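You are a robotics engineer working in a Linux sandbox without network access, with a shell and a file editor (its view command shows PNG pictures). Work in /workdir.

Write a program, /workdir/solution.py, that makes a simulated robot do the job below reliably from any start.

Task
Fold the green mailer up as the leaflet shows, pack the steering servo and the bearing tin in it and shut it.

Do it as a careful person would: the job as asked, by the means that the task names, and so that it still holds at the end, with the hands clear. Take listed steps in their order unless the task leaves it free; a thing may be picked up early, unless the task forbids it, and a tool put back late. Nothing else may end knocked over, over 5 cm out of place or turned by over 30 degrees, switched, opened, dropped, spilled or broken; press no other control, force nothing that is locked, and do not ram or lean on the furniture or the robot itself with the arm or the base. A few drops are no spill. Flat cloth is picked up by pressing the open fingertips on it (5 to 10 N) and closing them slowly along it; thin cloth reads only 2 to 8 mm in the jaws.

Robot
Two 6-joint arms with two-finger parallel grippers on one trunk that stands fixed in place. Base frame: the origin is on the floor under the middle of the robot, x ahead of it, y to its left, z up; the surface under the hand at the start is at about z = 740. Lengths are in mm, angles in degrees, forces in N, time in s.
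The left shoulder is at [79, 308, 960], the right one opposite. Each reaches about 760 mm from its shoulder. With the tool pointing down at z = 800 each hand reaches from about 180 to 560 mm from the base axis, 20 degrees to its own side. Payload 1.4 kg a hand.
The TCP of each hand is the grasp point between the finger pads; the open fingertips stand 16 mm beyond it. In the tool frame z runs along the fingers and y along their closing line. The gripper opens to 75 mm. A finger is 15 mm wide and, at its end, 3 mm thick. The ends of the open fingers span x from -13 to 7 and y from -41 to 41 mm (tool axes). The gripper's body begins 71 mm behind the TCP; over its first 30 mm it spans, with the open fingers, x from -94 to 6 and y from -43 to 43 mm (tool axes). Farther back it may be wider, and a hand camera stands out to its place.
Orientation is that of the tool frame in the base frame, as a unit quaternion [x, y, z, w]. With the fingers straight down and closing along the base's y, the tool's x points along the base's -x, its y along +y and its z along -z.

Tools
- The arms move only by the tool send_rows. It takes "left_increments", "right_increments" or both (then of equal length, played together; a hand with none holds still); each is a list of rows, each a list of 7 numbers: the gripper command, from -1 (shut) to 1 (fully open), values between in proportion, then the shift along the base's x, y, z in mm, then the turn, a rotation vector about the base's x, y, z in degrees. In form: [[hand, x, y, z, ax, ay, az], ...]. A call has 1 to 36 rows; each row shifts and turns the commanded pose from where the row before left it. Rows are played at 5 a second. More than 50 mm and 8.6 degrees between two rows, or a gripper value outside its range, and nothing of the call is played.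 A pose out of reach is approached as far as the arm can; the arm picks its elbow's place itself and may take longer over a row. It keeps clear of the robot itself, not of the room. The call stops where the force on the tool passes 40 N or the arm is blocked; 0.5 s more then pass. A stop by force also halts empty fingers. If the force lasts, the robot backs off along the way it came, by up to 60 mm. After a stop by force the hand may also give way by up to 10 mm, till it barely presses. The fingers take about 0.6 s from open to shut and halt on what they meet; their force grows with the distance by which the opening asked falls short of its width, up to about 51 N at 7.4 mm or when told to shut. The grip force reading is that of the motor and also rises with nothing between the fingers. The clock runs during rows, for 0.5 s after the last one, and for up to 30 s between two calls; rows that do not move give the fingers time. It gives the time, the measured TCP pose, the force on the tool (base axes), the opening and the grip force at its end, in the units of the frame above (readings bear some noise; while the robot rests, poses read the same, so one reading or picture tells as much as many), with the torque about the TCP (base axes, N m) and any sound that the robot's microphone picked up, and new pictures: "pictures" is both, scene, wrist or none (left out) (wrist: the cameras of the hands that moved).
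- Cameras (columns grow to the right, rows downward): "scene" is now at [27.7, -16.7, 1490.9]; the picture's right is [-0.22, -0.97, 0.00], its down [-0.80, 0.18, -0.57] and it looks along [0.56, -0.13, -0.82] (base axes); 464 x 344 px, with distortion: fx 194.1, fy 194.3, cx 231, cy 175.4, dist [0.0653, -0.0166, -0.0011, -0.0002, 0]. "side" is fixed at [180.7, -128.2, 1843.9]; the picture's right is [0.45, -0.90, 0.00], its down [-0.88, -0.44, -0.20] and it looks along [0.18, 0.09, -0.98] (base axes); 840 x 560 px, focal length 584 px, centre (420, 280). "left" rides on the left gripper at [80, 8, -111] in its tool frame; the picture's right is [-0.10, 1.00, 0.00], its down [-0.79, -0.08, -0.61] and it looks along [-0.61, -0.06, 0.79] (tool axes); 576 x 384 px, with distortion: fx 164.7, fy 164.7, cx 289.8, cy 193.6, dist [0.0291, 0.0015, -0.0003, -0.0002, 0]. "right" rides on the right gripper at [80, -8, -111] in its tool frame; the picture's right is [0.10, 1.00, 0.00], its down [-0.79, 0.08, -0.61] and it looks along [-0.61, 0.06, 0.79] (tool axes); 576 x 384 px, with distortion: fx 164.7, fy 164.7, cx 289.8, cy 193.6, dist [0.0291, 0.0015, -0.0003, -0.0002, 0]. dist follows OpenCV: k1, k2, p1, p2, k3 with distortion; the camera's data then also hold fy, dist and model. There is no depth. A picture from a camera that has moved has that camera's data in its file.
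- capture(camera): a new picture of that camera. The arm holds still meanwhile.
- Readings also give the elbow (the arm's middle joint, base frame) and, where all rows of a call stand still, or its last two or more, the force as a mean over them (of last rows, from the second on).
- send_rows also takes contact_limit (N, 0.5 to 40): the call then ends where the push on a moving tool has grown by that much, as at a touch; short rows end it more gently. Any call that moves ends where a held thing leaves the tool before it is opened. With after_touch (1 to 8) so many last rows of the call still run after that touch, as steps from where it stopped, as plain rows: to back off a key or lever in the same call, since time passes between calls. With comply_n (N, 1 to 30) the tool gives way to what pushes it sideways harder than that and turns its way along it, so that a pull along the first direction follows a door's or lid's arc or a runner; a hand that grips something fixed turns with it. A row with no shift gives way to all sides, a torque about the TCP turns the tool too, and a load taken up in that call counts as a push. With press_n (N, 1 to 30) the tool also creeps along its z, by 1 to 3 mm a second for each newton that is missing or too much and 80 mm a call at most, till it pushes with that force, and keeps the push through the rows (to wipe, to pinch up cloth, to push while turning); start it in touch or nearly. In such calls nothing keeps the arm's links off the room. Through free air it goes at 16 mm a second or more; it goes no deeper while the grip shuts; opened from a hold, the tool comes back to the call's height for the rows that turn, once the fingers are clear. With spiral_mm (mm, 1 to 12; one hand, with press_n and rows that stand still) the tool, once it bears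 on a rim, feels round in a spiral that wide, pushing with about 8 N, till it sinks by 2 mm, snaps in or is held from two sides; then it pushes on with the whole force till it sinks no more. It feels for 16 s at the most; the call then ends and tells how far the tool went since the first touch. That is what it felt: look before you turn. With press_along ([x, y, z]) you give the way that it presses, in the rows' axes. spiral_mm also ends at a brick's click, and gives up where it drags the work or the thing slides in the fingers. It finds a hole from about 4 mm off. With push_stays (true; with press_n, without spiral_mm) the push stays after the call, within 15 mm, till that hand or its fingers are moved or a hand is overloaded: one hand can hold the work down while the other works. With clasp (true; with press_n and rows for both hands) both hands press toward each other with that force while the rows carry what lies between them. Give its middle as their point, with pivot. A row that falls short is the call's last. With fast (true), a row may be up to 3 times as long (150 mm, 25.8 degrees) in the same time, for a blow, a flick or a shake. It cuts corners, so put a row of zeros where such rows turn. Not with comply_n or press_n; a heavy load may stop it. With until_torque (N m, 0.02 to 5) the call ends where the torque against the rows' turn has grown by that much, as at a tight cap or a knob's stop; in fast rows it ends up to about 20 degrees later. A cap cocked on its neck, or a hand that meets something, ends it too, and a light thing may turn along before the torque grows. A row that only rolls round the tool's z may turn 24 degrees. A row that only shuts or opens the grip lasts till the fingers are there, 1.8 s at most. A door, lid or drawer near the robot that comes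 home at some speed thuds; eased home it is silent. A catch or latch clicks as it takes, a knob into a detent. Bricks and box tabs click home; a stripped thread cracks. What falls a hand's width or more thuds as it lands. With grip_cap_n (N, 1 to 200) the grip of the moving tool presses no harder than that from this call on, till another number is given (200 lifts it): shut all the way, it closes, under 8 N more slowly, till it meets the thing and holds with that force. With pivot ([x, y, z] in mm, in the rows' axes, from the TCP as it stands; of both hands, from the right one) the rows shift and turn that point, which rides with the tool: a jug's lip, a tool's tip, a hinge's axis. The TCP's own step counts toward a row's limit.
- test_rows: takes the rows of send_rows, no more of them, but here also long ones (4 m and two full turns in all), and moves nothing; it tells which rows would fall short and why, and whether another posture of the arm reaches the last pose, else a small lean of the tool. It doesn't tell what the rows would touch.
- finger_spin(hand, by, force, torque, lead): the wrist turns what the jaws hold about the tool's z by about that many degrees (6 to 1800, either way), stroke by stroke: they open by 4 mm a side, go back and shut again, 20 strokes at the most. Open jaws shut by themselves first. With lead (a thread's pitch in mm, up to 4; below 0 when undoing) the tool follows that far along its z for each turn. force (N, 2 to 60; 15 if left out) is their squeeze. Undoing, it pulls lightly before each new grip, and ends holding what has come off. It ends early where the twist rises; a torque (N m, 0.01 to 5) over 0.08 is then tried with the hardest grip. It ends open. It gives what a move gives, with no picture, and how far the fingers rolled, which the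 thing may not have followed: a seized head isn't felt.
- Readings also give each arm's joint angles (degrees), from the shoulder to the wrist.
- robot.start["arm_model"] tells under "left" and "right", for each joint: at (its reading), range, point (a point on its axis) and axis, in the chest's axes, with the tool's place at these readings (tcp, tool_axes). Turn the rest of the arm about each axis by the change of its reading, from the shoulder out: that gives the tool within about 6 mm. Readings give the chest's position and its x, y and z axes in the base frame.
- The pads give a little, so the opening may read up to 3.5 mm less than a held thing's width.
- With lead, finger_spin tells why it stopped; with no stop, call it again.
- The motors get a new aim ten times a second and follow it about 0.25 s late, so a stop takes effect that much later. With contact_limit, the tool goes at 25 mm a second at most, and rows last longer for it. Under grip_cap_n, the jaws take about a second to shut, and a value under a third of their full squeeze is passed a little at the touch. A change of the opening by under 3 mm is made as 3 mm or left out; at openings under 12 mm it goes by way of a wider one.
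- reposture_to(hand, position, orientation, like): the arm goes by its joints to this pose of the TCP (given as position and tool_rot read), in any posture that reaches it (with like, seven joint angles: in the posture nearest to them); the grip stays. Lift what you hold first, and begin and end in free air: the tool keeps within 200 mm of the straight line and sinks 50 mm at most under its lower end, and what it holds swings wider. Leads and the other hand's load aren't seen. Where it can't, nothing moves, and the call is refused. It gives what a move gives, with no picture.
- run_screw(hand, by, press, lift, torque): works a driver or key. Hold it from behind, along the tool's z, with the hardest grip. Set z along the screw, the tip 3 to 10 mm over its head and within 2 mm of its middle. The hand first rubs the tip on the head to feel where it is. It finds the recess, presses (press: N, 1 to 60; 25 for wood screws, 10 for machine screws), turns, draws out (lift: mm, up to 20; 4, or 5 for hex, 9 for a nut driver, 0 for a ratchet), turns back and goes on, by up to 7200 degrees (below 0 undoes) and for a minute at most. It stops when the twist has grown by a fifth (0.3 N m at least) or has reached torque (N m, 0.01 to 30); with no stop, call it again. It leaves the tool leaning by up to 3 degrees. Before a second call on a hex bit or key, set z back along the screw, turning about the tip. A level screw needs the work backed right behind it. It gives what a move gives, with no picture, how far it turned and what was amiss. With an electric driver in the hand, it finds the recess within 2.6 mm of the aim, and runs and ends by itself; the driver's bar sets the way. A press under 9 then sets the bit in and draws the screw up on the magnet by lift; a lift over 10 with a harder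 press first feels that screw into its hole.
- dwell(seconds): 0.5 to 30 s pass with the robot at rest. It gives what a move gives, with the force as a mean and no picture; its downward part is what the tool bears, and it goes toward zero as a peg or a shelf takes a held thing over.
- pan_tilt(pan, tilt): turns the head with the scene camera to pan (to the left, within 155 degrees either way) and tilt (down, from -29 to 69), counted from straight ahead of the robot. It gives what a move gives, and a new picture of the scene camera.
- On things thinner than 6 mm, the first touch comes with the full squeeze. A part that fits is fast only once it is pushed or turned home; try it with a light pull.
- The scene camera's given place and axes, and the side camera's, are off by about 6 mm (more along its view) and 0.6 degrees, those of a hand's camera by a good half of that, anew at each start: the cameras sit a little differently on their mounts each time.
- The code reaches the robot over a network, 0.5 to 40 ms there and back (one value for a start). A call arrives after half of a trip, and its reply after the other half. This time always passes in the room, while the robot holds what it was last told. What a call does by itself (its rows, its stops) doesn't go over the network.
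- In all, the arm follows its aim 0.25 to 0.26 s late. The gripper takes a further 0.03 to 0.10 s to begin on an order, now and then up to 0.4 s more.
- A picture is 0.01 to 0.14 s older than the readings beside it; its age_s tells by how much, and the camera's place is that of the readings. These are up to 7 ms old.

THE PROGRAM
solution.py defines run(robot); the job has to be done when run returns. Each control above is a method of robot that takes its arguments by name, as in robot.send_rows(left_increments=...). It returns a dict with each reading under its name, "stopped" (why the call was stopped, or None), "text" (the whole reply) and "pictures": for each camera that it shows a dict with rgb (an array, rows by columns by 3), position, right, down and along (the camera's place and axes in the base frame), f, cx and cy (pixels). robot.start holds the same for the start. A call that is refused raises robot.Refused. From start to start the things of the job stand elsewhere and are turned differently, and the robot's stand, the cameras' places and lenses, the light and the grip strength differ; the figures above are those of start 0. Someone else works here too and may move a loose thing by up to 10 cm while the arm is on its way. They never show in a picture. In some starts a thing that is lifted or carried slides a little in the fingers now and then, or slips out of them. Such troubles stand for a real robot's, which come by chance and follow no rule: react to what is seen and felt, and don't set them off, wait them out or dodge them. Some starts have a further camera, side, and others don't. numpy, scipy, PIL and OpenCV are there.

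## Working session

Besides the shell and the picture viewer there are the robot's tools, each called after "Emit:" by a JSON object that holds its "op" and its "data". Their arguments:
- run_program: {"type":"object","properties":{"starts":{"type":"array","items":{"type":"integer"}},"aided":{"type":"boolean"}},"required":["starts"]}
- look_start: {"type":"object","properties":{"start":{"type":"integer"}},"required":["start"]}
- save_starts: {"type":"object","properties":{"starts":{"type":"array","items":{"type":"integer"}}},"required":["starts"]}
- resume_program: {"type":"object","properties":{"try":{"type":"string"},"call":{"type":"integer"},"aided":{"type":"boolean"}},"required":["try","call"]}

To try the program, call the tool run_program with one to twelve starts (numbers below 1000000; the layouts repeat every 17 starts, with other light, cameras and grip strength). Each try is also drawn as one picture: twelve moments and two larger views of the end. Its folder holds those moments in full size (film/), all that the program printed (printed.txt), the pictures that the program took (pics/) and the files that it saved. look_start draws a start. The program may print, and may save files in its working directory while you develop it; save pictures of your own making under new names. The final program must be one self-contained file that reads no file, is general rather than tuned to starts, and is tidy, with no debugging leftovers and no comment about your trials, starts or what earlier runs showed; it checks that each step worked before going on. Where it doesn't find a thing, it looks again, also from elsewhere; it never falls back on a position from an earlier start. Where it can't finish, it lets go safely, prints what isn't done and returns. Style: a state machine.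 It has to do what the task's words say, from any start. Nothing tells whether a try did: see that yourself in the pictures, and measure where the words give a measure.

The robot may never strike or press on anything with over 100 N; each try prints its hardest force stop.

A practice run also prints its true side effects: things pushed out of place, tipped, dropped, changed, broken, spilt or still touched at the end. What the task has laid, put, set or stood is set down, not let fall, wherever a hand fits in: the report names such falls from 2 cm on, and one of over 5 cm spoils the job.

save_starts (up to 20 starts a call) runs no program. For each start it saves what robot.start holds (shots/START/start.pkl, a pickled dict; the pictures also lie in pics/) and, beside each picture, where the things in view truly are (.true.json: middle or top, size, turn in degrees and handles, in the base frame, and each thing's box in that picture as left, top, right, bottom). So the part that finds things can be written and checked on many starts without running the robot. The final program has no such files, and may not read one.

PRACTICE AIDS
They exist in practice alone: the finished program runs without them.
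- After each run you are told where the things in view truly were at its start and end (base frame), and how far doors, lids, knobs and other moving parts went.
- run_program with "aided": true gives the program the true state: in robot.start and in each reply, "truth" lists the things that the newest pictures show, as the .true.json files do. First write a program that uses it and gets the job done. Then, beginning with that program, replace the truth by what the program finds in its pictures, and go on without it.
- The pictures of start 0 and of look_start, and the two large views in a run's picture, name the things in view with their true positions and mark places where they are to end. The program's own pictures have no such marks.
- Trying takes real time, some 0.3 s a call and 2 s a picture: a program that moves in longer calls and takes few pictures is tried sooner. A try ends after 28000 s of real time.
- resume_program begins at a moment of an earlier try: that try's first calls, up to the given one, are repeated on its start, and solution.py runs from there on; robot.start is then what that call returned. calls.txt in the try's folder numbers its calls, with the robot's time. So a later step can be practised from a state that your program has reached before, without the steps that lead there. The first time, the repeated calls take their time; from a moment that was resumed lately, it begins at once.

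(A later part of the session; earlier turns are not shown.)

```bash
cd /workdir && cat dev/harness.py dev/sum.py dev/dry.py tmp/t5.py dev/reobs.py
```

```text
# ---- dev harness
import pickle,base64,zlib,traceback,sys,io,types
np.set_printoptions(precision=1,suppress=True,linewidth=170)
LOG=[]
def say(*a): LOG.append(' '.join(map(str,a)))
def fmt(v): return '('+','.join('%.0f'%x for x in v)+')'
class Tap:
    def __init__(s,robot):
        s.r=robot; s.start=robot.start; s.Refused=robot.Refused; s.n=0; s.log=[]; s.truth={}; s.gauge=None; s.obs=[]; s.eat(robot.start,'start',{})
    def eat(s,r,name,k):
        for x in r.get('truth') or []: s.truth[x['name']]=dict(x,n=s.n)
        st=[f for f in traceback.extract_stack() if f.name not in('f','eat','go','move','play','take','<listcomp>','run','dev_step','step','<module>') and 'solution' in f.filename]
        s.log.append(dict(n=s.n,name=name,at='>'.join(f.name for f in st[-3:]),r={a:b for a,b in r.items() if a not in('pictures','text','arm_model')},rows=len(k.get('left_increments') or k.get('right_increments') or [])))
    def __getattr__(s,name):
        if name.startswith('__'): raise AttributeError(name)
        def f(**k):
            r=getattr(s.r,name)(**k); s.n+=1; s.eat(r,name,k)
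            if r.get('heard'): say('    %d heard'%s.n,r['heard'])
            if r.get('stopped'): say('    %d'%s.n,s.log[-1]['at'],r['stopped'][8:80])
            return r
        return f
    def true_mailer(s):
        m=s.truth['green mailer']; o=Mailer([*m['centre'][:2],740],m['yaw'])
        for n,t in s.truth.items():
            if 'now' in t:
                w=n[13:].replace('wall top','top').replace(' wall','').replace('lid wing','wing').replace(' flap','').split()
                o.angles['_'.join(w[1:])+w[0][0].upper() if w[0] in('left','right') else w[0]]=t['now']
        return o
class _U(pickle.Unpickler):
    def find_class(s,mod,name): return globals()[name] if mod=='sol' else super().find_class(mod,name)
def ab(c): return c.replace('front_ear','fe').replace('back_ear','be').replace('outer','o').replace('inner','i').replace('wing','w').replace('top','t')
def compare(job,tag=''):
    tap=job.rig.robot; m=job.mailer; last=tap.__dict__.setdefault('last',{})
    if 'green mailer' not in tap.truth: return say('   ',tag,fmt(m.origin),'%.0f'%m.yaw,' '.join('%s=%.0f'%(ab(c),a) for c,a in m.angles.items() if abs(a)>3))
    t=tap.true_mailer()
    if tap.gauge is None: tap.gauge=(m.origin-t.origin,wrap(m.yaw-t.yaw),t.origin); say('    gauge',tap.gauge[0],'%.1f'%tap.gauge[1])
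    e=m.origin-tap.gauge[0]-tap.gauge[2]-turn(EZ,tap.gauge[1])@(t.origin-tap.gauge[2]); out=''
    for c in CREASES:
        if abs(t.angles[c]-last.get(c,0))>2.5 or abs(m.angles[c]-t.angles[c])>(15 if 'ear' in c else 5): out+=' %s=%.0f(%+.0f)'%(ab(c),t.angles[c],m.angles[c]-t.angles[c]); last[c]=t.angles[c]
    tl=tap.truth['green mailer']['tilt']
    say('   ',tag,fmt(m.origin[:2]),'%.0f'%m.yaw,'e'+fmt(e[:2]),'%.1f'%(wrap(m.yaw-t.yaw)-tap.gauge[1]),('TILT%.0f'%tl if tl>1 else '')+out)
def rep(job,tag,*hands):
    tap=job.rig.robot; m=job.mailer; out=''; last=tap.__dict__.setdefault('last',{})
    for h in hands:
        tap.capture(camera=h.hand); tip,tool=h.now()
        out+=' %s%s e%s r%s F%s w%.0f'%(h.mark,fmt(m.to_own(tip)),fmt((tip-h.aimed()[0])@m.axes),fmt(to_rotvec(tool@h.aimed()[1].T)@m.axes),fmt(h.force@m.axes),h.width)
    t=tap.true_mailer()
    for c in CREASES:
        if abs(t.angles[c]-last.get(c,0))>1.5: out+=' %s=%.0f'%(ab(c),t.angles[c]); last[c]=t.angles[c]
    say('     ',tap.n,tag,out,fmt(t.origin[:2]),'%.0f'%t.yaw,'t%.0f'%tap.truth['green mailer']['tilt'])
STOP=lambda job: False
TRACE=()
def install():
    mod=types.ModuleType('sol'); sys.modules['sol']=mod
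    for c in (Job,Rig,Hand,Mailer,Way,Thing,Table): c.__module__='sol'; setattr(mod,c.__name__,c)
    obs,spot,conf,go=Bench.observe,Thing.spot,Bench.confirm,Bench.go
    survey,look=Rig.survey,Rig.look
    def noted(f,cam):
        def g(rig,*a):
            v=f(rig,*a); v.n=rig.robot.n; rig.robot.obs.append(('view',v.n,cam or a[0].hand,v.position,v.axes)); return v
        return g
    Rig.survey,Rig.look=noted(survey,'scene'),noted(look,None)
    global recognise
    rec=recognise
    def recognise(guess,views,*a):
        TAP.obs.append(('observe',TAP.n,len(views),[(g.origin,g.yaw,dict(g.angles)) for g in guess],dict(TAP.truth),TAP.gauge,a)); return rec(guess,views,*a)
    def observe(job,*hands):
        try: return obs(job,*hands)
        finally: compare(job)
    def confirm(job,hand):
        m=job.mailer; job.rig.robot.obs.append(('confirm',job.rig.robot.n+1,(m.origin,m.yaw,dict(m.angles)))); conf(job,hand)
    def spot_(th,view,around,span,*a):
        ok=spot(th,view,around,span,*a); t=TAP.truth.get(th.name)
        TAP.obs.append(('spot',view.n,th.name,around,span,t,TAP.gauge))
        if span!=130 or not ok: say('    spot',view.n,th.name[:5],span,'%.2f'%th.match,fmt(th.place[:2]) if ok else None,('e'+fmt((th.place-t['centre']-(TAP.gauge or [0])[0])[:2])+' %.0f'%((th.yaw-t['yaw']+90)%180-90)*(not th.round)) if ok and t else '')
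        return ok
    def go_(job,hand,*w,**o):
        go(job,hand,*w,**o); f=sys._getframe(1)
        if f.f_code.co_name in TRACE: rep(job,'%s:%d'%(f.f_code.co_name,f.f_lineno-f.f_code.co_firstlineno),hand)
    Bench.observe,Bench.confirm,Thing.spot,Bench.go=observe,confirm,spot_,go_
    command,read=Hand.command,Hand.read
    def command_(h,q,*a):
        out=command(h,q,*a); c=h.unchain(out[-1][0][None],out[-1][1][None])[0][0]
        TAP.obs.append(('cmd',TAP.n+1,h.hand,h.aim.copy(),c,h.heading.copy(),h.push.copy(),sys._getframe(3).f_code.co_name,len(q))); return out
    Hand.command=command_
def dev_step(job):
    tap=job.rig.robot; name=job.state[0]; job.rig.robot=None
    pickle.dump(zlib.compress(pickle.dumps((tap.n,tap.truth,tap.gauge,job))),open('ck_%04d_%s.pkl'%(tap.n,name),'wb')) if job.table else None; job.rig.robot=tap
    if name!='inspect': say(tap.n,name,*[getattr(a,'hand',None) or getattr(a,'name',None) or '' for a in job.state[1:]])
    job.state=job.step(*job.state)
    if name=='learn' and job.table: say('    table',job.table.near,job.table.far); compare(job)
def run(robot):
    global TAP,print
    TAP=tap=Tap(robot); install(); real=print; print=lambda *a:say('  !!',tap.n,*a)
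    try:
        if RES:
            tap.n,tap.truth,tap.gauge,job=_U(io.BytesIO(zlib.decompress(base64.b64decode(RES[min(RES,key=lambda k:norm(vec(*k)-vec(robot.start['time'],*robot.start['left_position'],*robot.start['right_position'])))])))).load(); job.rig.robot=tap; tap.log[0]['n']=tap.n; globals().get('patch',id)(job)
            tap.last=dict(tap.true_mailer().angles) if tap.truth else {}
        else: job=Job(tap)
        if 'experiment' in globals(): experiment(job)
        else:
            while job.state[0] not in('done','give_up') and not STOP(job): dev_step(job)
            if job.state[0] not in('done','give_up'): job.state,keep=('finished',)+job.state,job.state; job.state=keep; job.rig.robot=None; pickle.dump(zlib.compress(pickle.dumps((tap.n,tap.truth,tap.gauge,job))),open('ck_%04d_end.pkl'%tap.n,'wb'))
            else: job.finish()
            say(tap.n,'END',job.state[:2] if job.state[0]=='give_up' else job.state[0])
    except Exception: say(traceback.format_exc())
    finally:
        pickle.dump(tap.log,open('log.pkl','wb')); pickle.dump(tap.obs,open('obs.pkl','wb')); open('log.txt','w').write('\n'.join(LOG)+'\n'); real(LOG[-1][-300:])
"""sum.py run: short logs"""
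import sys,glob,re
for d in sorted(glob.glob('/workdir/runs/%03d_*'%int(sys.argv[1])),key=lambda d:int(d.split('start')[1])):
    out=[]; 
    for l in open(d+'/log.txt').read().split('\n'):
        m=re.match(r'(\d+) (\w+) ?(\w*)',l)
        if m: out.append('%s:%s%s'%(m[1],m[2].replace('crack_','c').replace('fold_','f').replace('make_',''),m[3][:1].upper() if m[2]!='END' else l[l.index('END')+3:]))
        elif '!!' in l: 'is folded' in l or out.append('\n   !!'+l[5:].replace('the force on the tool passed its limit at','')[:85]+'\n  ')
        elif 'Traceback' in l or 'Error' in l: out.append('\n'+l)
        elif 'table' in l: out.append('T'+l[10:].replace('.0','').replace(' ','-'))
        elif 'spot' in l:
            w=l.split()
            if float(w[4])<.55: out.append('[%s %s %s]'%(w[2][0],w[3],w[4]))
        elif 'heard' in l:
            if 'click, click' not in l: out.append('['+l.strip()+']')
        else:
            bad=[x for x in re.findall(r'(\w+=-?\d+\(([+-]\d+)\))',l) if abs(int(x[1]))>(14 if x[0][1]=='e' else 7)]; e=re.search(r' e\((-?\d+),(-?\d+)\)',l); t=re.search(r'TILT(\d+)',l)
            if bad or (e and max(abs(int(e[1])),abs(int(e[2])))>4) or (t and int(t[1])>4): out.append('['+' '.join([x[0] for x in bad]+[e[0].strip()]*bool(e)+([t[0]] if t else []))+']')
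    print(d.split('_')[1],' '.join(out))
"""dry.py layouts [last-state]: kinematic run of the whole state machine; prints tight gaps"""
import traceback
exec(open('/workdir/dev/load.py').read()); exec(open('/workdir/dev/geo.py').read())
job_=None; NEAR={6:260,9:245,10:305,12:305,4:255,7:230}; FAR={0:710,5:585,14:590,16:585,13:630,3:630}
found={}; EXPECT={}; LOW={}
_b=Bench.behind
def behind(s,crease,angle,*a,**k):
    w=_b(s,crease,angle,*a,**k); EXPECT[id(w.tip)]=(w,s.mailer.copy(**{crease:angle})); return w
Bench.behind=behind
_c=cradle
def cradle(m,*a):
    w=_c(m,*a); EXPECT[id(w.tip)]=(w,m.copy()); return w
def where():
    st=[f for f in traceback.extract_stack() if '/src/' in f.filename and f.name not in('go','step','run')]; return '>'.join(f.name for f in st[:3])+':%d'%st[min(2,len(st)-1)].lineno
def dry_move(self,paths,pace=30,swing=7,**o):
    tr={h:h.trace(w,pace,swing) for h,w in paths.items()}; n=max(len(t[0]) for t in tr.values()); W=where(); m=JOB.mailer
    ms=None
    for h,ways in paths.items():
        if any(id(w.tip) in EXPECT for w in ways):
            ms=[];cur=m
            for i,w in enumerate(ways):
                cur=EXPECT.get(id(w.tip),(0,cur))[1]; ms+=[cur]*(len(h.trace(ways[:i+1],pace,swing)[0])-len(ms))
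    free=ms or not any(abs(t[2]).max()>0 for t in tr.values()) or 'withdraw' in W or 'park' in W or 'stand_by' in W
    def note(k,v,i):
        lim=45 if k=='pair' else 25 if 'body' in k else 5 if '.J' in k else -1 if 'tip' in k else 10
        if v<lim and v<found.get((W,k),(1e9,))[0]: found[W,k]=(v,i,n,N)
    for i in range(n):
        cl={}
        if ms: m=ms[min(i,len(ms)-1)]
        for h in self.hands:
            q,op,pu=[a[min(i,len(a)-1)] for a in tr[h]] if h in tr else (h.aim,h.opening,h.push)
            tip,tool=[a[0] for a in h.pose(q[None])]
            qc=q+(SOFTNESS+FLEX)*h.torques(q[None],pu[None])[0]; tc,Rc=[a[0] for a in h.chain(qc[None])[:2]]
            cl[h]=cloud(h,tc,Rc,op); s=h.mark
            if h not in tr: continue
            rm=np.minimum(qc-h.limits[:,0],h.limits[:,1]-qc); note(s+'.J%d'%(rm.argmin()+1),rm.min(),i); note(s+'.body',body_gap(cl[h]),i)
            c=cloud(h,tip,tool,op); hh=np.r_[hand_pts(tip,tool,op)[1],np.full(11,300)]
            note(s+'.table',((c[0][:,2]-c[1]-740)[hh>25]).min(),i)
            if JOB.table: note(s+'.leaflet',(JOB.table.far+.2*(c[0][:,2]-740)-c[0][:,0]-c[1])[(abs(c[0][:,1])<300)&(c[0][:,2]<1050)].min(initial=99),i)
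            for th in JOB.things:
                if th.place is not None and 'pack' not in W and 'clear' not in W and not JOB.is_packed(th): note(s+'.'+th.name[:5],(np.hypot(np.maximum(norm(c[0][:,:2]-th.place[:2],axis=1)-28,0),np.maximum(c[0][:,2]-760,0))-c[1]).min(),i)
            lo=c[0][c[0][:,2]-c[1]<768]
            if len(lo): k=W.split('>')[0].split(':')[0]; LOW[k]=max(LOW.get(k,(0,0)),tuple(abs(lo[abs(lo[:,1]).argmax()][1::-1]).round()))
            if m and free:
              for nm,(R_,t) in m.placements().items():
                if all(abs(m.angles[k])<1 for k in lineage(nm)): continue
                d=poly_dist((c[0]-t)@R_,PANELS[nm][3])-c[1]; note(s+'.'+nm,d[hh>25].min(),i)
                if any(k in W for k in('approach','withdraw','stand_by','park','pack')): note(s+'.tip-'+nm,d[hh<=25].min()-8,i)
        note('pair',pair_gap(*cl.values()),i)
    for h,t in tr.items():
        h.aim,h.opening,h.push=t[0][-1],t[1][-1],t[2][-1]; h.motors=h.aim+FLEX*h.torques(h.aim[None],h.push[None])[0]; h.heading=np.zeros(6)
        h.width=JOB.held[1].width if JOB.held else max(h.opening,3)
    self.heard='click, click'
Rig.move=dry_move; Rig.settle=Rig.wait=Rig.look=Rig.survey=lambda *a,**k:None
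Bench.confirm=lambda *a:None; Bench.observe=lambda job,*hands: job.stand_by(*hands)
def spot(th,*a): return True
Thing.spot=spot
def learn(job):
    T=things(N); job.park(*job.hands); t=T['green mailer']; job.mailer=Mailer([*t['centre'][:2],740],t['yaw'])
    for th in job.things: th.place=vec(*T[th.name]['centre'][:2],740); th.yaw=T[th.name]['yaw']
    job.table=tb=Table.__new__(Table); tb.near=NEAR.get(N,190); tb.far=FAR.get(N,700); tb.grid=level_grid(*FIELD,740,5); tb.room=np.full(tb.grid.shape[:2],99.)
Job.learn=learn
ROUTES={}; _r=Bench.route
def route(job,hand,b,f,l,a):
    w=_r(job,hand,b,f,l,a); c=job.clearance(hand,w); d=len(w)>len(b)+len(a)+2
    if d or c<15: ROUTES.setdefault(where().split(':')[0],[]).append('%d%s %.0f>%.0f%s'%(N,hand.mark,job.clearance(hand,[*b,f,l,*a]),c,tuple(map(int,(w[len(b)+1].tip-f.tip)[::2])) if d else ''))
    return w
Bench.route=route
def recover(job): return ('give_up',)
Job.recover=recover
class Fake:
    Refused=KeyError
for N in eval(sys.argv[1]):
    f=Fake(); f.start=shot(N); JOB=Job(f); seq=[]
    while JOB.state[0] not in('done','give_up',*sys.argv[2:]):
        if JOB.state[0]!='inspect': seq.append(JOB.state[0])
        JOB.state=JOB.step(*JOB.state)
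    print(N,' '.join(seq),JOB.state[0])
by={}
for (W,k),(v,i,n,N) in found.items(): by.setdefault(W,[]).append('%s %.0f@%d/%d#%d'%(k,v,i,n,N))
for W,l in by.items(): print(' ',W,'; '.join(l))
print({k:tuple(map(int,v)) for k,v in LOW.items() if v[0]>250})

for k,v in ROUTES.items(): print('   route',k,v)
"""t5.py run.start first last : hand tips in the mailer frame, error against aim"""
exec(open('/workdir/dev/ob.py').read())
r=sys.argv[1]; a,b=int(sys.argv[2]),int(sys.argv[3]); job=ck(r,a); m=job.mailer
L={l['n']:l for l in pickle.load(open(rundir(r)+'/log.pkl','rb'))}; C={}
for o in obs(r):
    if o[0]=='cmd': C[o[1],o[2]]=o
fmt=lambda v:'('+','.join('%.0f'%x for x in v)+')'
print(r,fmt(m.origin),round(m.yaw),{k:round(v) for k,v in m.angles.items() if k in('back','lid','tuck','wingL','wingR')})
for n in range(a+1,b+1):
    l=L[n]
    if 'left_position' not in l['r'] or (sys.argv[4:] and not any(k in l['at'] for k in sys.argv[4:])): continue
    out=''
    for h in job.hands:
        if (n,h.hand) in C:
            _,_,_,h.aim,c,h.heading,h.push,*_=C[n,h.hand]; h.read(l['r']); tip,tool=h.now()
            out+=' %s%s e%s r%s F%s w%.0f'%(h.mark,fmt(m.to_own(tip)),fmt((tip-h.aimed()[0])@m.axes),fmt(to_rotvec(tool@h.aimed()[1].T)@m.axes),fmt(h.force@m.axes),h.width)
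    print(n,l['at'].replace('>go_','').split('>')[-1][:9],out,(l['r'].get('stopped') or '')[8:50],l['r'].get('heard',''))
"""reobs.py run [n..]: replays observe/confirm calls"""
exec(open('/workdir/dev/ob.py').read())
r=sys.argv[1]; O=obs(r); want=list(map(int,sys.argv[2:])); ims=[]
def ab(c): return c.replace('front_ear','fe').replace('back_ear','be').replace('outer','o').replace('inner','i').replace('wing','w').replace('top','t')
for o in O:
    if want and o[1] not in want: continue
    if o[0]=='confirm':
        v=view(r,o[1],O); m=Mailer(*o[2]); f=search_place(m,[v]); print(o[1],'confirm',f.origin-m.origin,'%.1f gain %.0f of %.0f'%(f.yaw-m.yaw,agreement(f,[v])-agreement(m,[v]),agreement(m,[v]))); ims.append(draw(v,m,f,s=1))
    if o[0]=='observe':
        vs=[view(r,n,O) for n in range(o[1]-o[2]+1,o[1]+1)]; t0=time.process_time(); f=recognise([Mailer(*g) for g in o[3]],vs,*o[6]); dt=time.process_time()-t0
        t=truth_of(o[4],o[5]) if 'green mailer' in o[4] else Mailer(*o[3][0])
        print(o[1],'observe %.1fs share %.3f'%(dt,share_seen(f,vs)),f.origin-t.origin,'%.1f'%wrap(f.yaw-t.yaw),'score-truth %.0f'%(agreement(f,vs)-agreement(t,vs)),' '.join('%s=%.0f(%+.0f)'%(ab(c),t.angles[c],f.angles[c]-t.angles[c]) for c in CREASES if abs(f.angles[c]-t.angles[c])>3))
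        ims+=[draw(v,f,s=1.24 if v.cam=='scene' else 1) for v in vs]
if want: sheet(ims,3)
```

```bash
cd /workdir && python3 dev/sum.py 70 | cut -c1-260 | uniq | head -120
```

```text
start1 0:learn T190-660 46:clearS 62:slide 74:spin 92:spin 110:spin 132:cfront 
   !!143 crack_front: stopped in row 14 (left hand):  40 N (the readings are from after th
   143:recover 150:ffront 170:ffront 190:cback 208:raise_back 229:shift [e(20,-98) TILT29] 
   !!247 inspect: the mailer doesn't look as expected
   247:recover [e(0,-2) TILT29] 
   !!254 inspect: the mailer doesn't look as expected
   254:recover [e(0,-2) TILT29] 
   !!261 inspect: the mailer doesn't look as expected
   261:recover [e(0,-2) TILT29] 
   !!268 inspect: the mailer doesn't look as expected
   268:recover [e(0,-2) TILT29] 
   !!275 inspect: the mailer doesn't look as expected
   275:recover [e(0,-2) TILT29] 
   !!282 inspect: the mailer doesn't look as expected
   282:recover [e(0,-2) TILT29] 
   !!289 inspect: the mailer doesn't look as expected
   289:recover [e(0,-2) TILT29] 
   !!296 inspect: the mailer doesn't look as expected
   296:recover [e(0,-2) TILT29] 
   !!303 inspect: the mailer doesn't look as expected
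   303:recover [e(0,-2) TILT29] 
   !!310 inspect: the mailer doesn't look as expected
   310:recover [e(0,-2) TILT29] 
   !!317 inspect: the mailer doesn't look as expected
   317:recover [e(0,-2) TILT29] 
   !!324 inspect: the mailer doesn't look as expected
   324:recover [e(0,-2) TILT29] 
   !!331 inspect: the mailer doesn't look as expected
   331:recover [e(0,-2) TILT29] 
   !!338 inspect: the mailer doesn't look as expected
   338:recover [e(0,-2) TILT29] 
   !!345 inspect: the mailer doesn't look as expected
   345:recover [e(0,-2) TILT29] 
   !!352 inspect: the mailer doesn't look as expected
   352:recover [e(0,-2) TILT29] 
   !!359 inspect: the mailer doesn't look as expected
   359:recover [e(0,-2) TILT29] 
   !!366 inspect: the mailer doesn't look as expected
   366:recover [e(0,-2) TILT29] 
   !!373 inspect: the mailer doesn't look as expected
   373:recover [e(0,-2) TILT29] 
   !!380 inspect: the mailer doesn't look as expected
   380:recover [e(0,-2) TILT29] 
   !!387 inspect: the mailer doesn't look as expected
   387:recover [e(0,-2) TILT29] 
   !!394 inspect: the mailer doesn't look as expected
   394:recover [e(0,-2) TILT29] 
   !!401 inspect: the mailer doesn't look as expected
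   401:recover [e(0,-2) TILT29] 
   !!408 inspect: the mailer doesn't look as expected
   408:recover [e(0,-2) TILT29] 
   !!415 inspect: the mailer doesn't look as expected
   415:recover 
   !!417 Gave up at the step recover. Not done: folding the box, packing the steering serv
   417:END ('give_up', 'recover')
start2 0:learn [s 600 0.49] T205-720 36:clearS 53:clearB 69:slide 80:slide 93:spin 114:spin 132:spin 155:cfront 167:ffront 186:cback 201:raise_back 222:shift 236:fback [lid=12(-11) e(-1,-2)] 251:shift 264:fearsR 292:fearsL 319:sideR 
   !!340 make_side: the right hand can't reach [ 495. -189.  851.]
   340:recover 347:sideR 378:sideL 413:fwingR 433:fwingL 450:packS 474:packB 493:ctuck 510:shut [tL=95(-14) iL=85(+14) e(-0,-1)] 538:shift [tL=94(-13) iL=86(+14) e(-0,-1)] 555:fwingL 
   !!557 fold_wing: the mailer has moved
   557:recover [tL=94(-13) iL=86(+13) e(-1,0)] 564:shift [tL=94(-13) iL=86(+13) e(-1,-2)] 576:packS [s 130 -0.00] 
   !!584 pack: the steering servo isn't where it was seen
   584:recover [tL=94(-13) iL=86(+13) e(-0,-2)] [b 75 0.01] 591:shift [tL=94(-13) iL=86(+13) e(-2,-2)] 605:seekS [tL=94(-13) iL=86(+13) e(-1,-1)] 611:seekB [b 600 0.49] [tL=94(-13) iL=86(+13) e(-1,-1)] 617:packB [b 130 0.33] 
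   !!625 pack: the bearing tin isn't where it was seen
   625:recover [tL=94(-13) iL=86(+13) e(-1,-1)] 632:seekB [b 600 0.48] [tL=94(-13) iL=86(+13) e(-1,-1)] 638:packB [b 130 0.27] 
   !!646 pack: the bearing tin isn't where it was seen
   646:recover [tL=94(-13) iL=86(+13) e(-1,-1)] 653:seekB [b 600 0.47] [tL=94(-13) iL=86(+13) e(-1,-1)] 659:packB [b 130 0.29] 
   !!663 pack: the bearing tin isn't where it was seen
   663:recover [tL=94(-13) iL=86(+13) e(-1,-1)] 670:seekB [b 600 0.48] [tL=94(-13) iL=86(+13) e(-1,-1)] 676:packB 
   !!678 Gave up at the step pack. Not done: packing the bearing tin, shutting the lid.
   678:END ('give_up', 'pack')
start4 0:learn T255-750 44:clearS 60:clearB [b 130 0.19] 
   !!66 clear: the bearing tin isn't where it was seen
   66:recover 73:seekB 79:clearB 94:slide 107:spin 130:slide 144:cfront 160:spin 181:ffront 200:cback 219:raise_back 242:shift 258:fback [lid=16(-11) e(-1,-0)] 274:shift 288:fearsR 314:fearsL 336:sideR 376:sideL 414:fwingR 431:fwingL 450:packS 473:packB 
   !!484 pack: the bearing tin isn't in the jaws
   484:recover 491:seekB 497:packB 521:ctuck 537:shut [tL=92(-11) iL=87(+12) e(-2,-0)] [b 75 0.16] 569:shift [tL=92(-11) iL=87(+12) e(-1,-1)] 582:fwingL 
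   !!584 fold_wing: the mailer has moved
   584:recover [tL=92(-11) iL=87(+12) e(-2,0)] 591:shift [tL=92(-11) iL=87(+12) e(-2,-0)] 604:fwingL 
   !!606 fold_wing: the mailer has moved
   606:recover [tL=92(-11) iL=87(+12) e(-3,1)] 613:shift [tL=92(-11) iL=87(+12) e(-2,-0)] 625:fwingL 
   !!627 fold_wing: the mailer has moved
   627:recover [tL=92(-11) iL=87(+12) e(-2,0)] 634:shift [tL=92(-11) iL=87(+12) e(-1,-2)] 647:fwingL 
   !!649 Gave up at the step fold_wing. Not done: packing the steering servo, packing the 
   649:END ('give_up', 'fold_wing')
start8 0:learn T195-680 36:clearS 56:slide 69:slide 82:spin 102:spin 123:slide 135:cfront 151:ffront 175:cback 195:raise_back 215:shift 233:fback [lid=14(-11) e(2,2)] 252:shift 264:fearsR [feR=85(-64) e(3,1)] 289:fearsR 305:fearsL 336:sideR 378:sideL 418:fwing
   !!580 fold_wing: the mailer has moved
   580:recover [tL=95(-14) iL=85(+14) e(3,2)] 587:shift [tL=94(-14) iL=85(+14) e(2,1)] 600:packS [s 130 0.00] 
   !!606 pack: the steering servo isn't where it was seen
   606:recover [tL=94(-14) iL=85(+14) e(1,0)] 613:shift [tL=94(-13) iL=85(+14) e(2,1)] 626:fwingL 
   !!628 fold_wing: the mailer has moved
   628:recover [tL=94(-13) iL=85(+14) e(2,2)] 635:shift [tL=94(-13) iL=85(+14) e(2,1)] 648:seekS [s 600 0.54] [tL=94(-13) iL=85(+14) e(2,1)] 654:shut [tL=95(-14) iL=85(+14) e(3,1)] 685:shift [tL=95(-14) iL=85(+14) e(2,0)] 702:shut [tL=95(-14) iL=84(+14) e(3,1)
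   !!811 seek: the bearing tin isn't in sight
   811:recover [tL=95(-14) iL=84(+14) e(2,1)] 818:seekB [b 600 0.39] [b 250 0.17] [b 250 0.22] [b 250 0.27] [b 250 0.31] [b 250 0.35] [b 250 0.17] 
   !!834 seek: the bearing tin isn't in sight
   834:recover [tL=95(-14) iL=84(+14) e(2,1)] 841:seekB [b 600 0.41] [b 250 0.30] [b 250 0.23] [b 250 0.42] [b 250 0.32] [b 250 0.34] [b 250 0.19] 
   !!857 seek: the bearing tin isn't in sight
   857:recover [tL=95(-14) iL=84(+14) e(3,1)] 864:seekB [b 600 0.40] [b 250 0.29] [b 250 0.22] [b 250 0.27] [b 250 0.33] [b 250 0.35] [b 250 0.22] 
   !!880 seek: the bearing tin isn't in sight
   880:recover [tL=95(-14) iL=84(+14) e(2,1)] 887:seekB [b 600 0.40] [b 250 0.29] [b 250 0.23] [b 250 0.26] [b 250 0.31] [b 250 0.33] [b 250 0.18] 
   !!903 seek: the bearing tin isn't in sight
   903:recover [tL=95(-14) iL=84(+14) e(2,1)] 910:seekB [b 600 0.38] [b 250 0.28] [b 250 0.15] [b 250 0.26] [b 250 0.32] [b 250 0.34] [b 250 0.18] 
   !!926 seek: the bearing tin isn't in sight
   926:recover [tL=95(-14) iL=84(+14) e(2,1)] 933:seekB [b 600 0.40] [b 250 0.27] [b 250 0.23] [b 250 0.13] [b 250 0.30] [b 250 0.34] [b 250 0.19] 
   !!949 seek: the bearing tin isn't in sight
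   949:recover [tL=95(-14) iL=84(+14) e(2,1)] 956:seekB [b 600 0.40] [b 250 0.26] [b 250 0.23] [b 250 0.27] [b 250 0.32] [b 250 0.34] [b 250 0.21] 
   !!972 seek: the bearing tin isn't in sight
   972:recover [tL=95(-14) iL=84(+14) e(2,1)] 979:seekB 
   !!981 Gave up at the step seek. Not done: packing the bearing tin, shutting the lid.
   981:END ('give_up', 'seek')
start9 0:learn T245-755 44:clearS 60:clearB 79:slide 90:spin 107:slide 118:spin 137:spin 158:cfront 
   !!168 crack_front: stopped in row 14 (left hand):  40 N (the readings are from after th
   168:recover 175:ffront 193:cback 212:raise_back 236:shift 253:fback [lid=17(-11) e(-1,1)] 268:shift 281:fearsR 310:fearsL 337:sideR 378:sideL 414:fwingR 432:fwingL 449:packS 473:packB 492:ctuck 508:shut 539:END done
start11 0:learn T205-725 36:clearS 52:clearB 67:slide 78:spin 96:spin 118:slide 129:cfront 145:ffront 164:cback 
   !!178 crack_back: the right hand can't reach [345.   0. 837.]
   178:recover 185:cback 
   !!197 crack_back: the right hand can't reach [346.   0. 837.]
   197:recover 204:cback 
   !!217 crack_back: the right hand can't reach [346.   0. 837.]
   217:recover 224:cback 
   !!237 crack_back: the right hand can't reach [346.   0. 837.]
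   237:recover 244:cback 
```

```bash
cd /workdir && for d in runs/06[25]_* runs/070_*; do echo -n "$d: "; grep -h "spot .* 75 " $d/log.txt | awk '{printf "%s:%s=%s ", $2, substr($3,1,1), $5}' | cut -c1-150; echo; done | grep "="; for r in 070_start13 070_start4 070_start9; do grep -A3 -h "crack_tuck$\|crack_tuck \| shut" runs/$r/log.txt | grep -v spot | head -8; done; grep -h "wL=\|wR=" runs/070_start{2,4,8,9,13}/log.txt | grep -o "w[LR]=[0-9]*([+-][0-9]*)" | tr '\n' ' '
```

```text
runs/062_start0: 460:s=0.76 484:s=0.77 484:b=0.74 504:s=0.83 504:b=0.72 
runs/062_start3: 450:s=0.81 473:s=0.76 473:b=0.66 491:s=0.75 491:b=0.76 
runs/062_start5: 452:s=0.81 478:s=0.56 478:b=0.59 495:s=0.61 495:b=0.57 511:s=0.64 511:b=0.67 527:s=0.66 527:b=0.62 
runs/065_start10: 422:s=0.80 453:s=0.79 453:b=0.80 470:s=0.79 470:b=0.83 
runs/065_start6: 486:s=0.79 506:s=0.77 506:b=0.80 524:s=0.76 524:b=0.77 
runs/065_start7: 390:s=0.79 399:s=0.80 408:s=0.81 417:s=0.81 426:s=0.80 
runs/070_start13: 479:s=0.68 503:s=0.51 503:b=0.46 520:s=0.54 520:b=0.49 
runs/070_start2: 472:s=0.79 491:s=0.79 491:b=0.84 508:s=0.78 508:b=0.82 553:s=0.60 553:b=0.83 562:s=0.71 574:b=0.82 589:b=0.01 609:s=0.73 615:s=0.73 630:s=0.73 636:s=0
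runs/070_start4: 471:s=0.78 489:s=0.78 495:s=0.76 519:s=0.68 519:b=0.63 535:s=0.73 535:b=0.70 567:s=0.66 567:b=0.16 580:s=0.80 589:s=0.81 611:s=0.80 632:s=0.79 
runs/070_start8: 486:s=0.79 509:s=0.79 509:b=0.83 525:s=0.80 525:b=0.84 576:s=0.60 576:b=0.84 585:s=0.66 598:b=0.82 611:b=0.85 624:b=0.82 646:b=0.84 652:s=0.68 652:b=0
runs/070_start9: 471:s=0.78 490:s=0.78 490:b=0.73 506:s=0.73 506:b=0.77 
505 crack_tuck
     (400,-0) -91 e(1,-1) 0.4  tuck=35(+2)
522 shut
     (420,73) -75 e(1,0) 0.9  back=91(-2) lid=29(+3) tuck=50(-2) tL=94(-12) iL=86(+13) wL=83(-5)
556 shift 
  !! 558 shift: the mailer has moved
--
  !! 624 Gave up at the step shift. Not done: packing the steering servo, packing the bearing tin, shutting the lid.
521 crack_tuck
     (397,-0) -89 e(-2,-1) -0.2  tuck=36(+2)
537 shut
     (400,24) -57 e(-2,-0) -0.1  back=91(-2) tuck=75(-2) tL=92(-11) iL=87(+12) wL=60(+6)
--
  !! 649 Gave up at the step fold_wing. Not done: packing the steering servo, packing the bearing tin, shutting the lid.
649 END ('give_up', 'fold_wing')
492 crack_tuck
     (391,-0) -89 e(-1,0) -0.6  tuck=35(+2)
508 shut
     (394,3) -94 e(-1,1) -1.0  back=91(-2) lid=91(-3) tuck=88(+2) wR=89(-3) wL=89(-4)
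  !! 539 The mailer is folded, packed and shut.
539 END done
wR=90(-2) wL=89(-1) wR=85(-1) wL=72(-1) wR=90(-1) wL=89(-1) wR=88(-1) wL=88(-1) wL=60(+6) wL=4(-0) wR=90(-1) wL=86(+0) wL=69(-0) wL=4(-0) wR=86(+0) wL=86(+1) wR=89(-3) wL=89(-4) wR=86(-0) wL=86(+0) wL=83(-5) wL=86(-8) wL=86(-6) 
```

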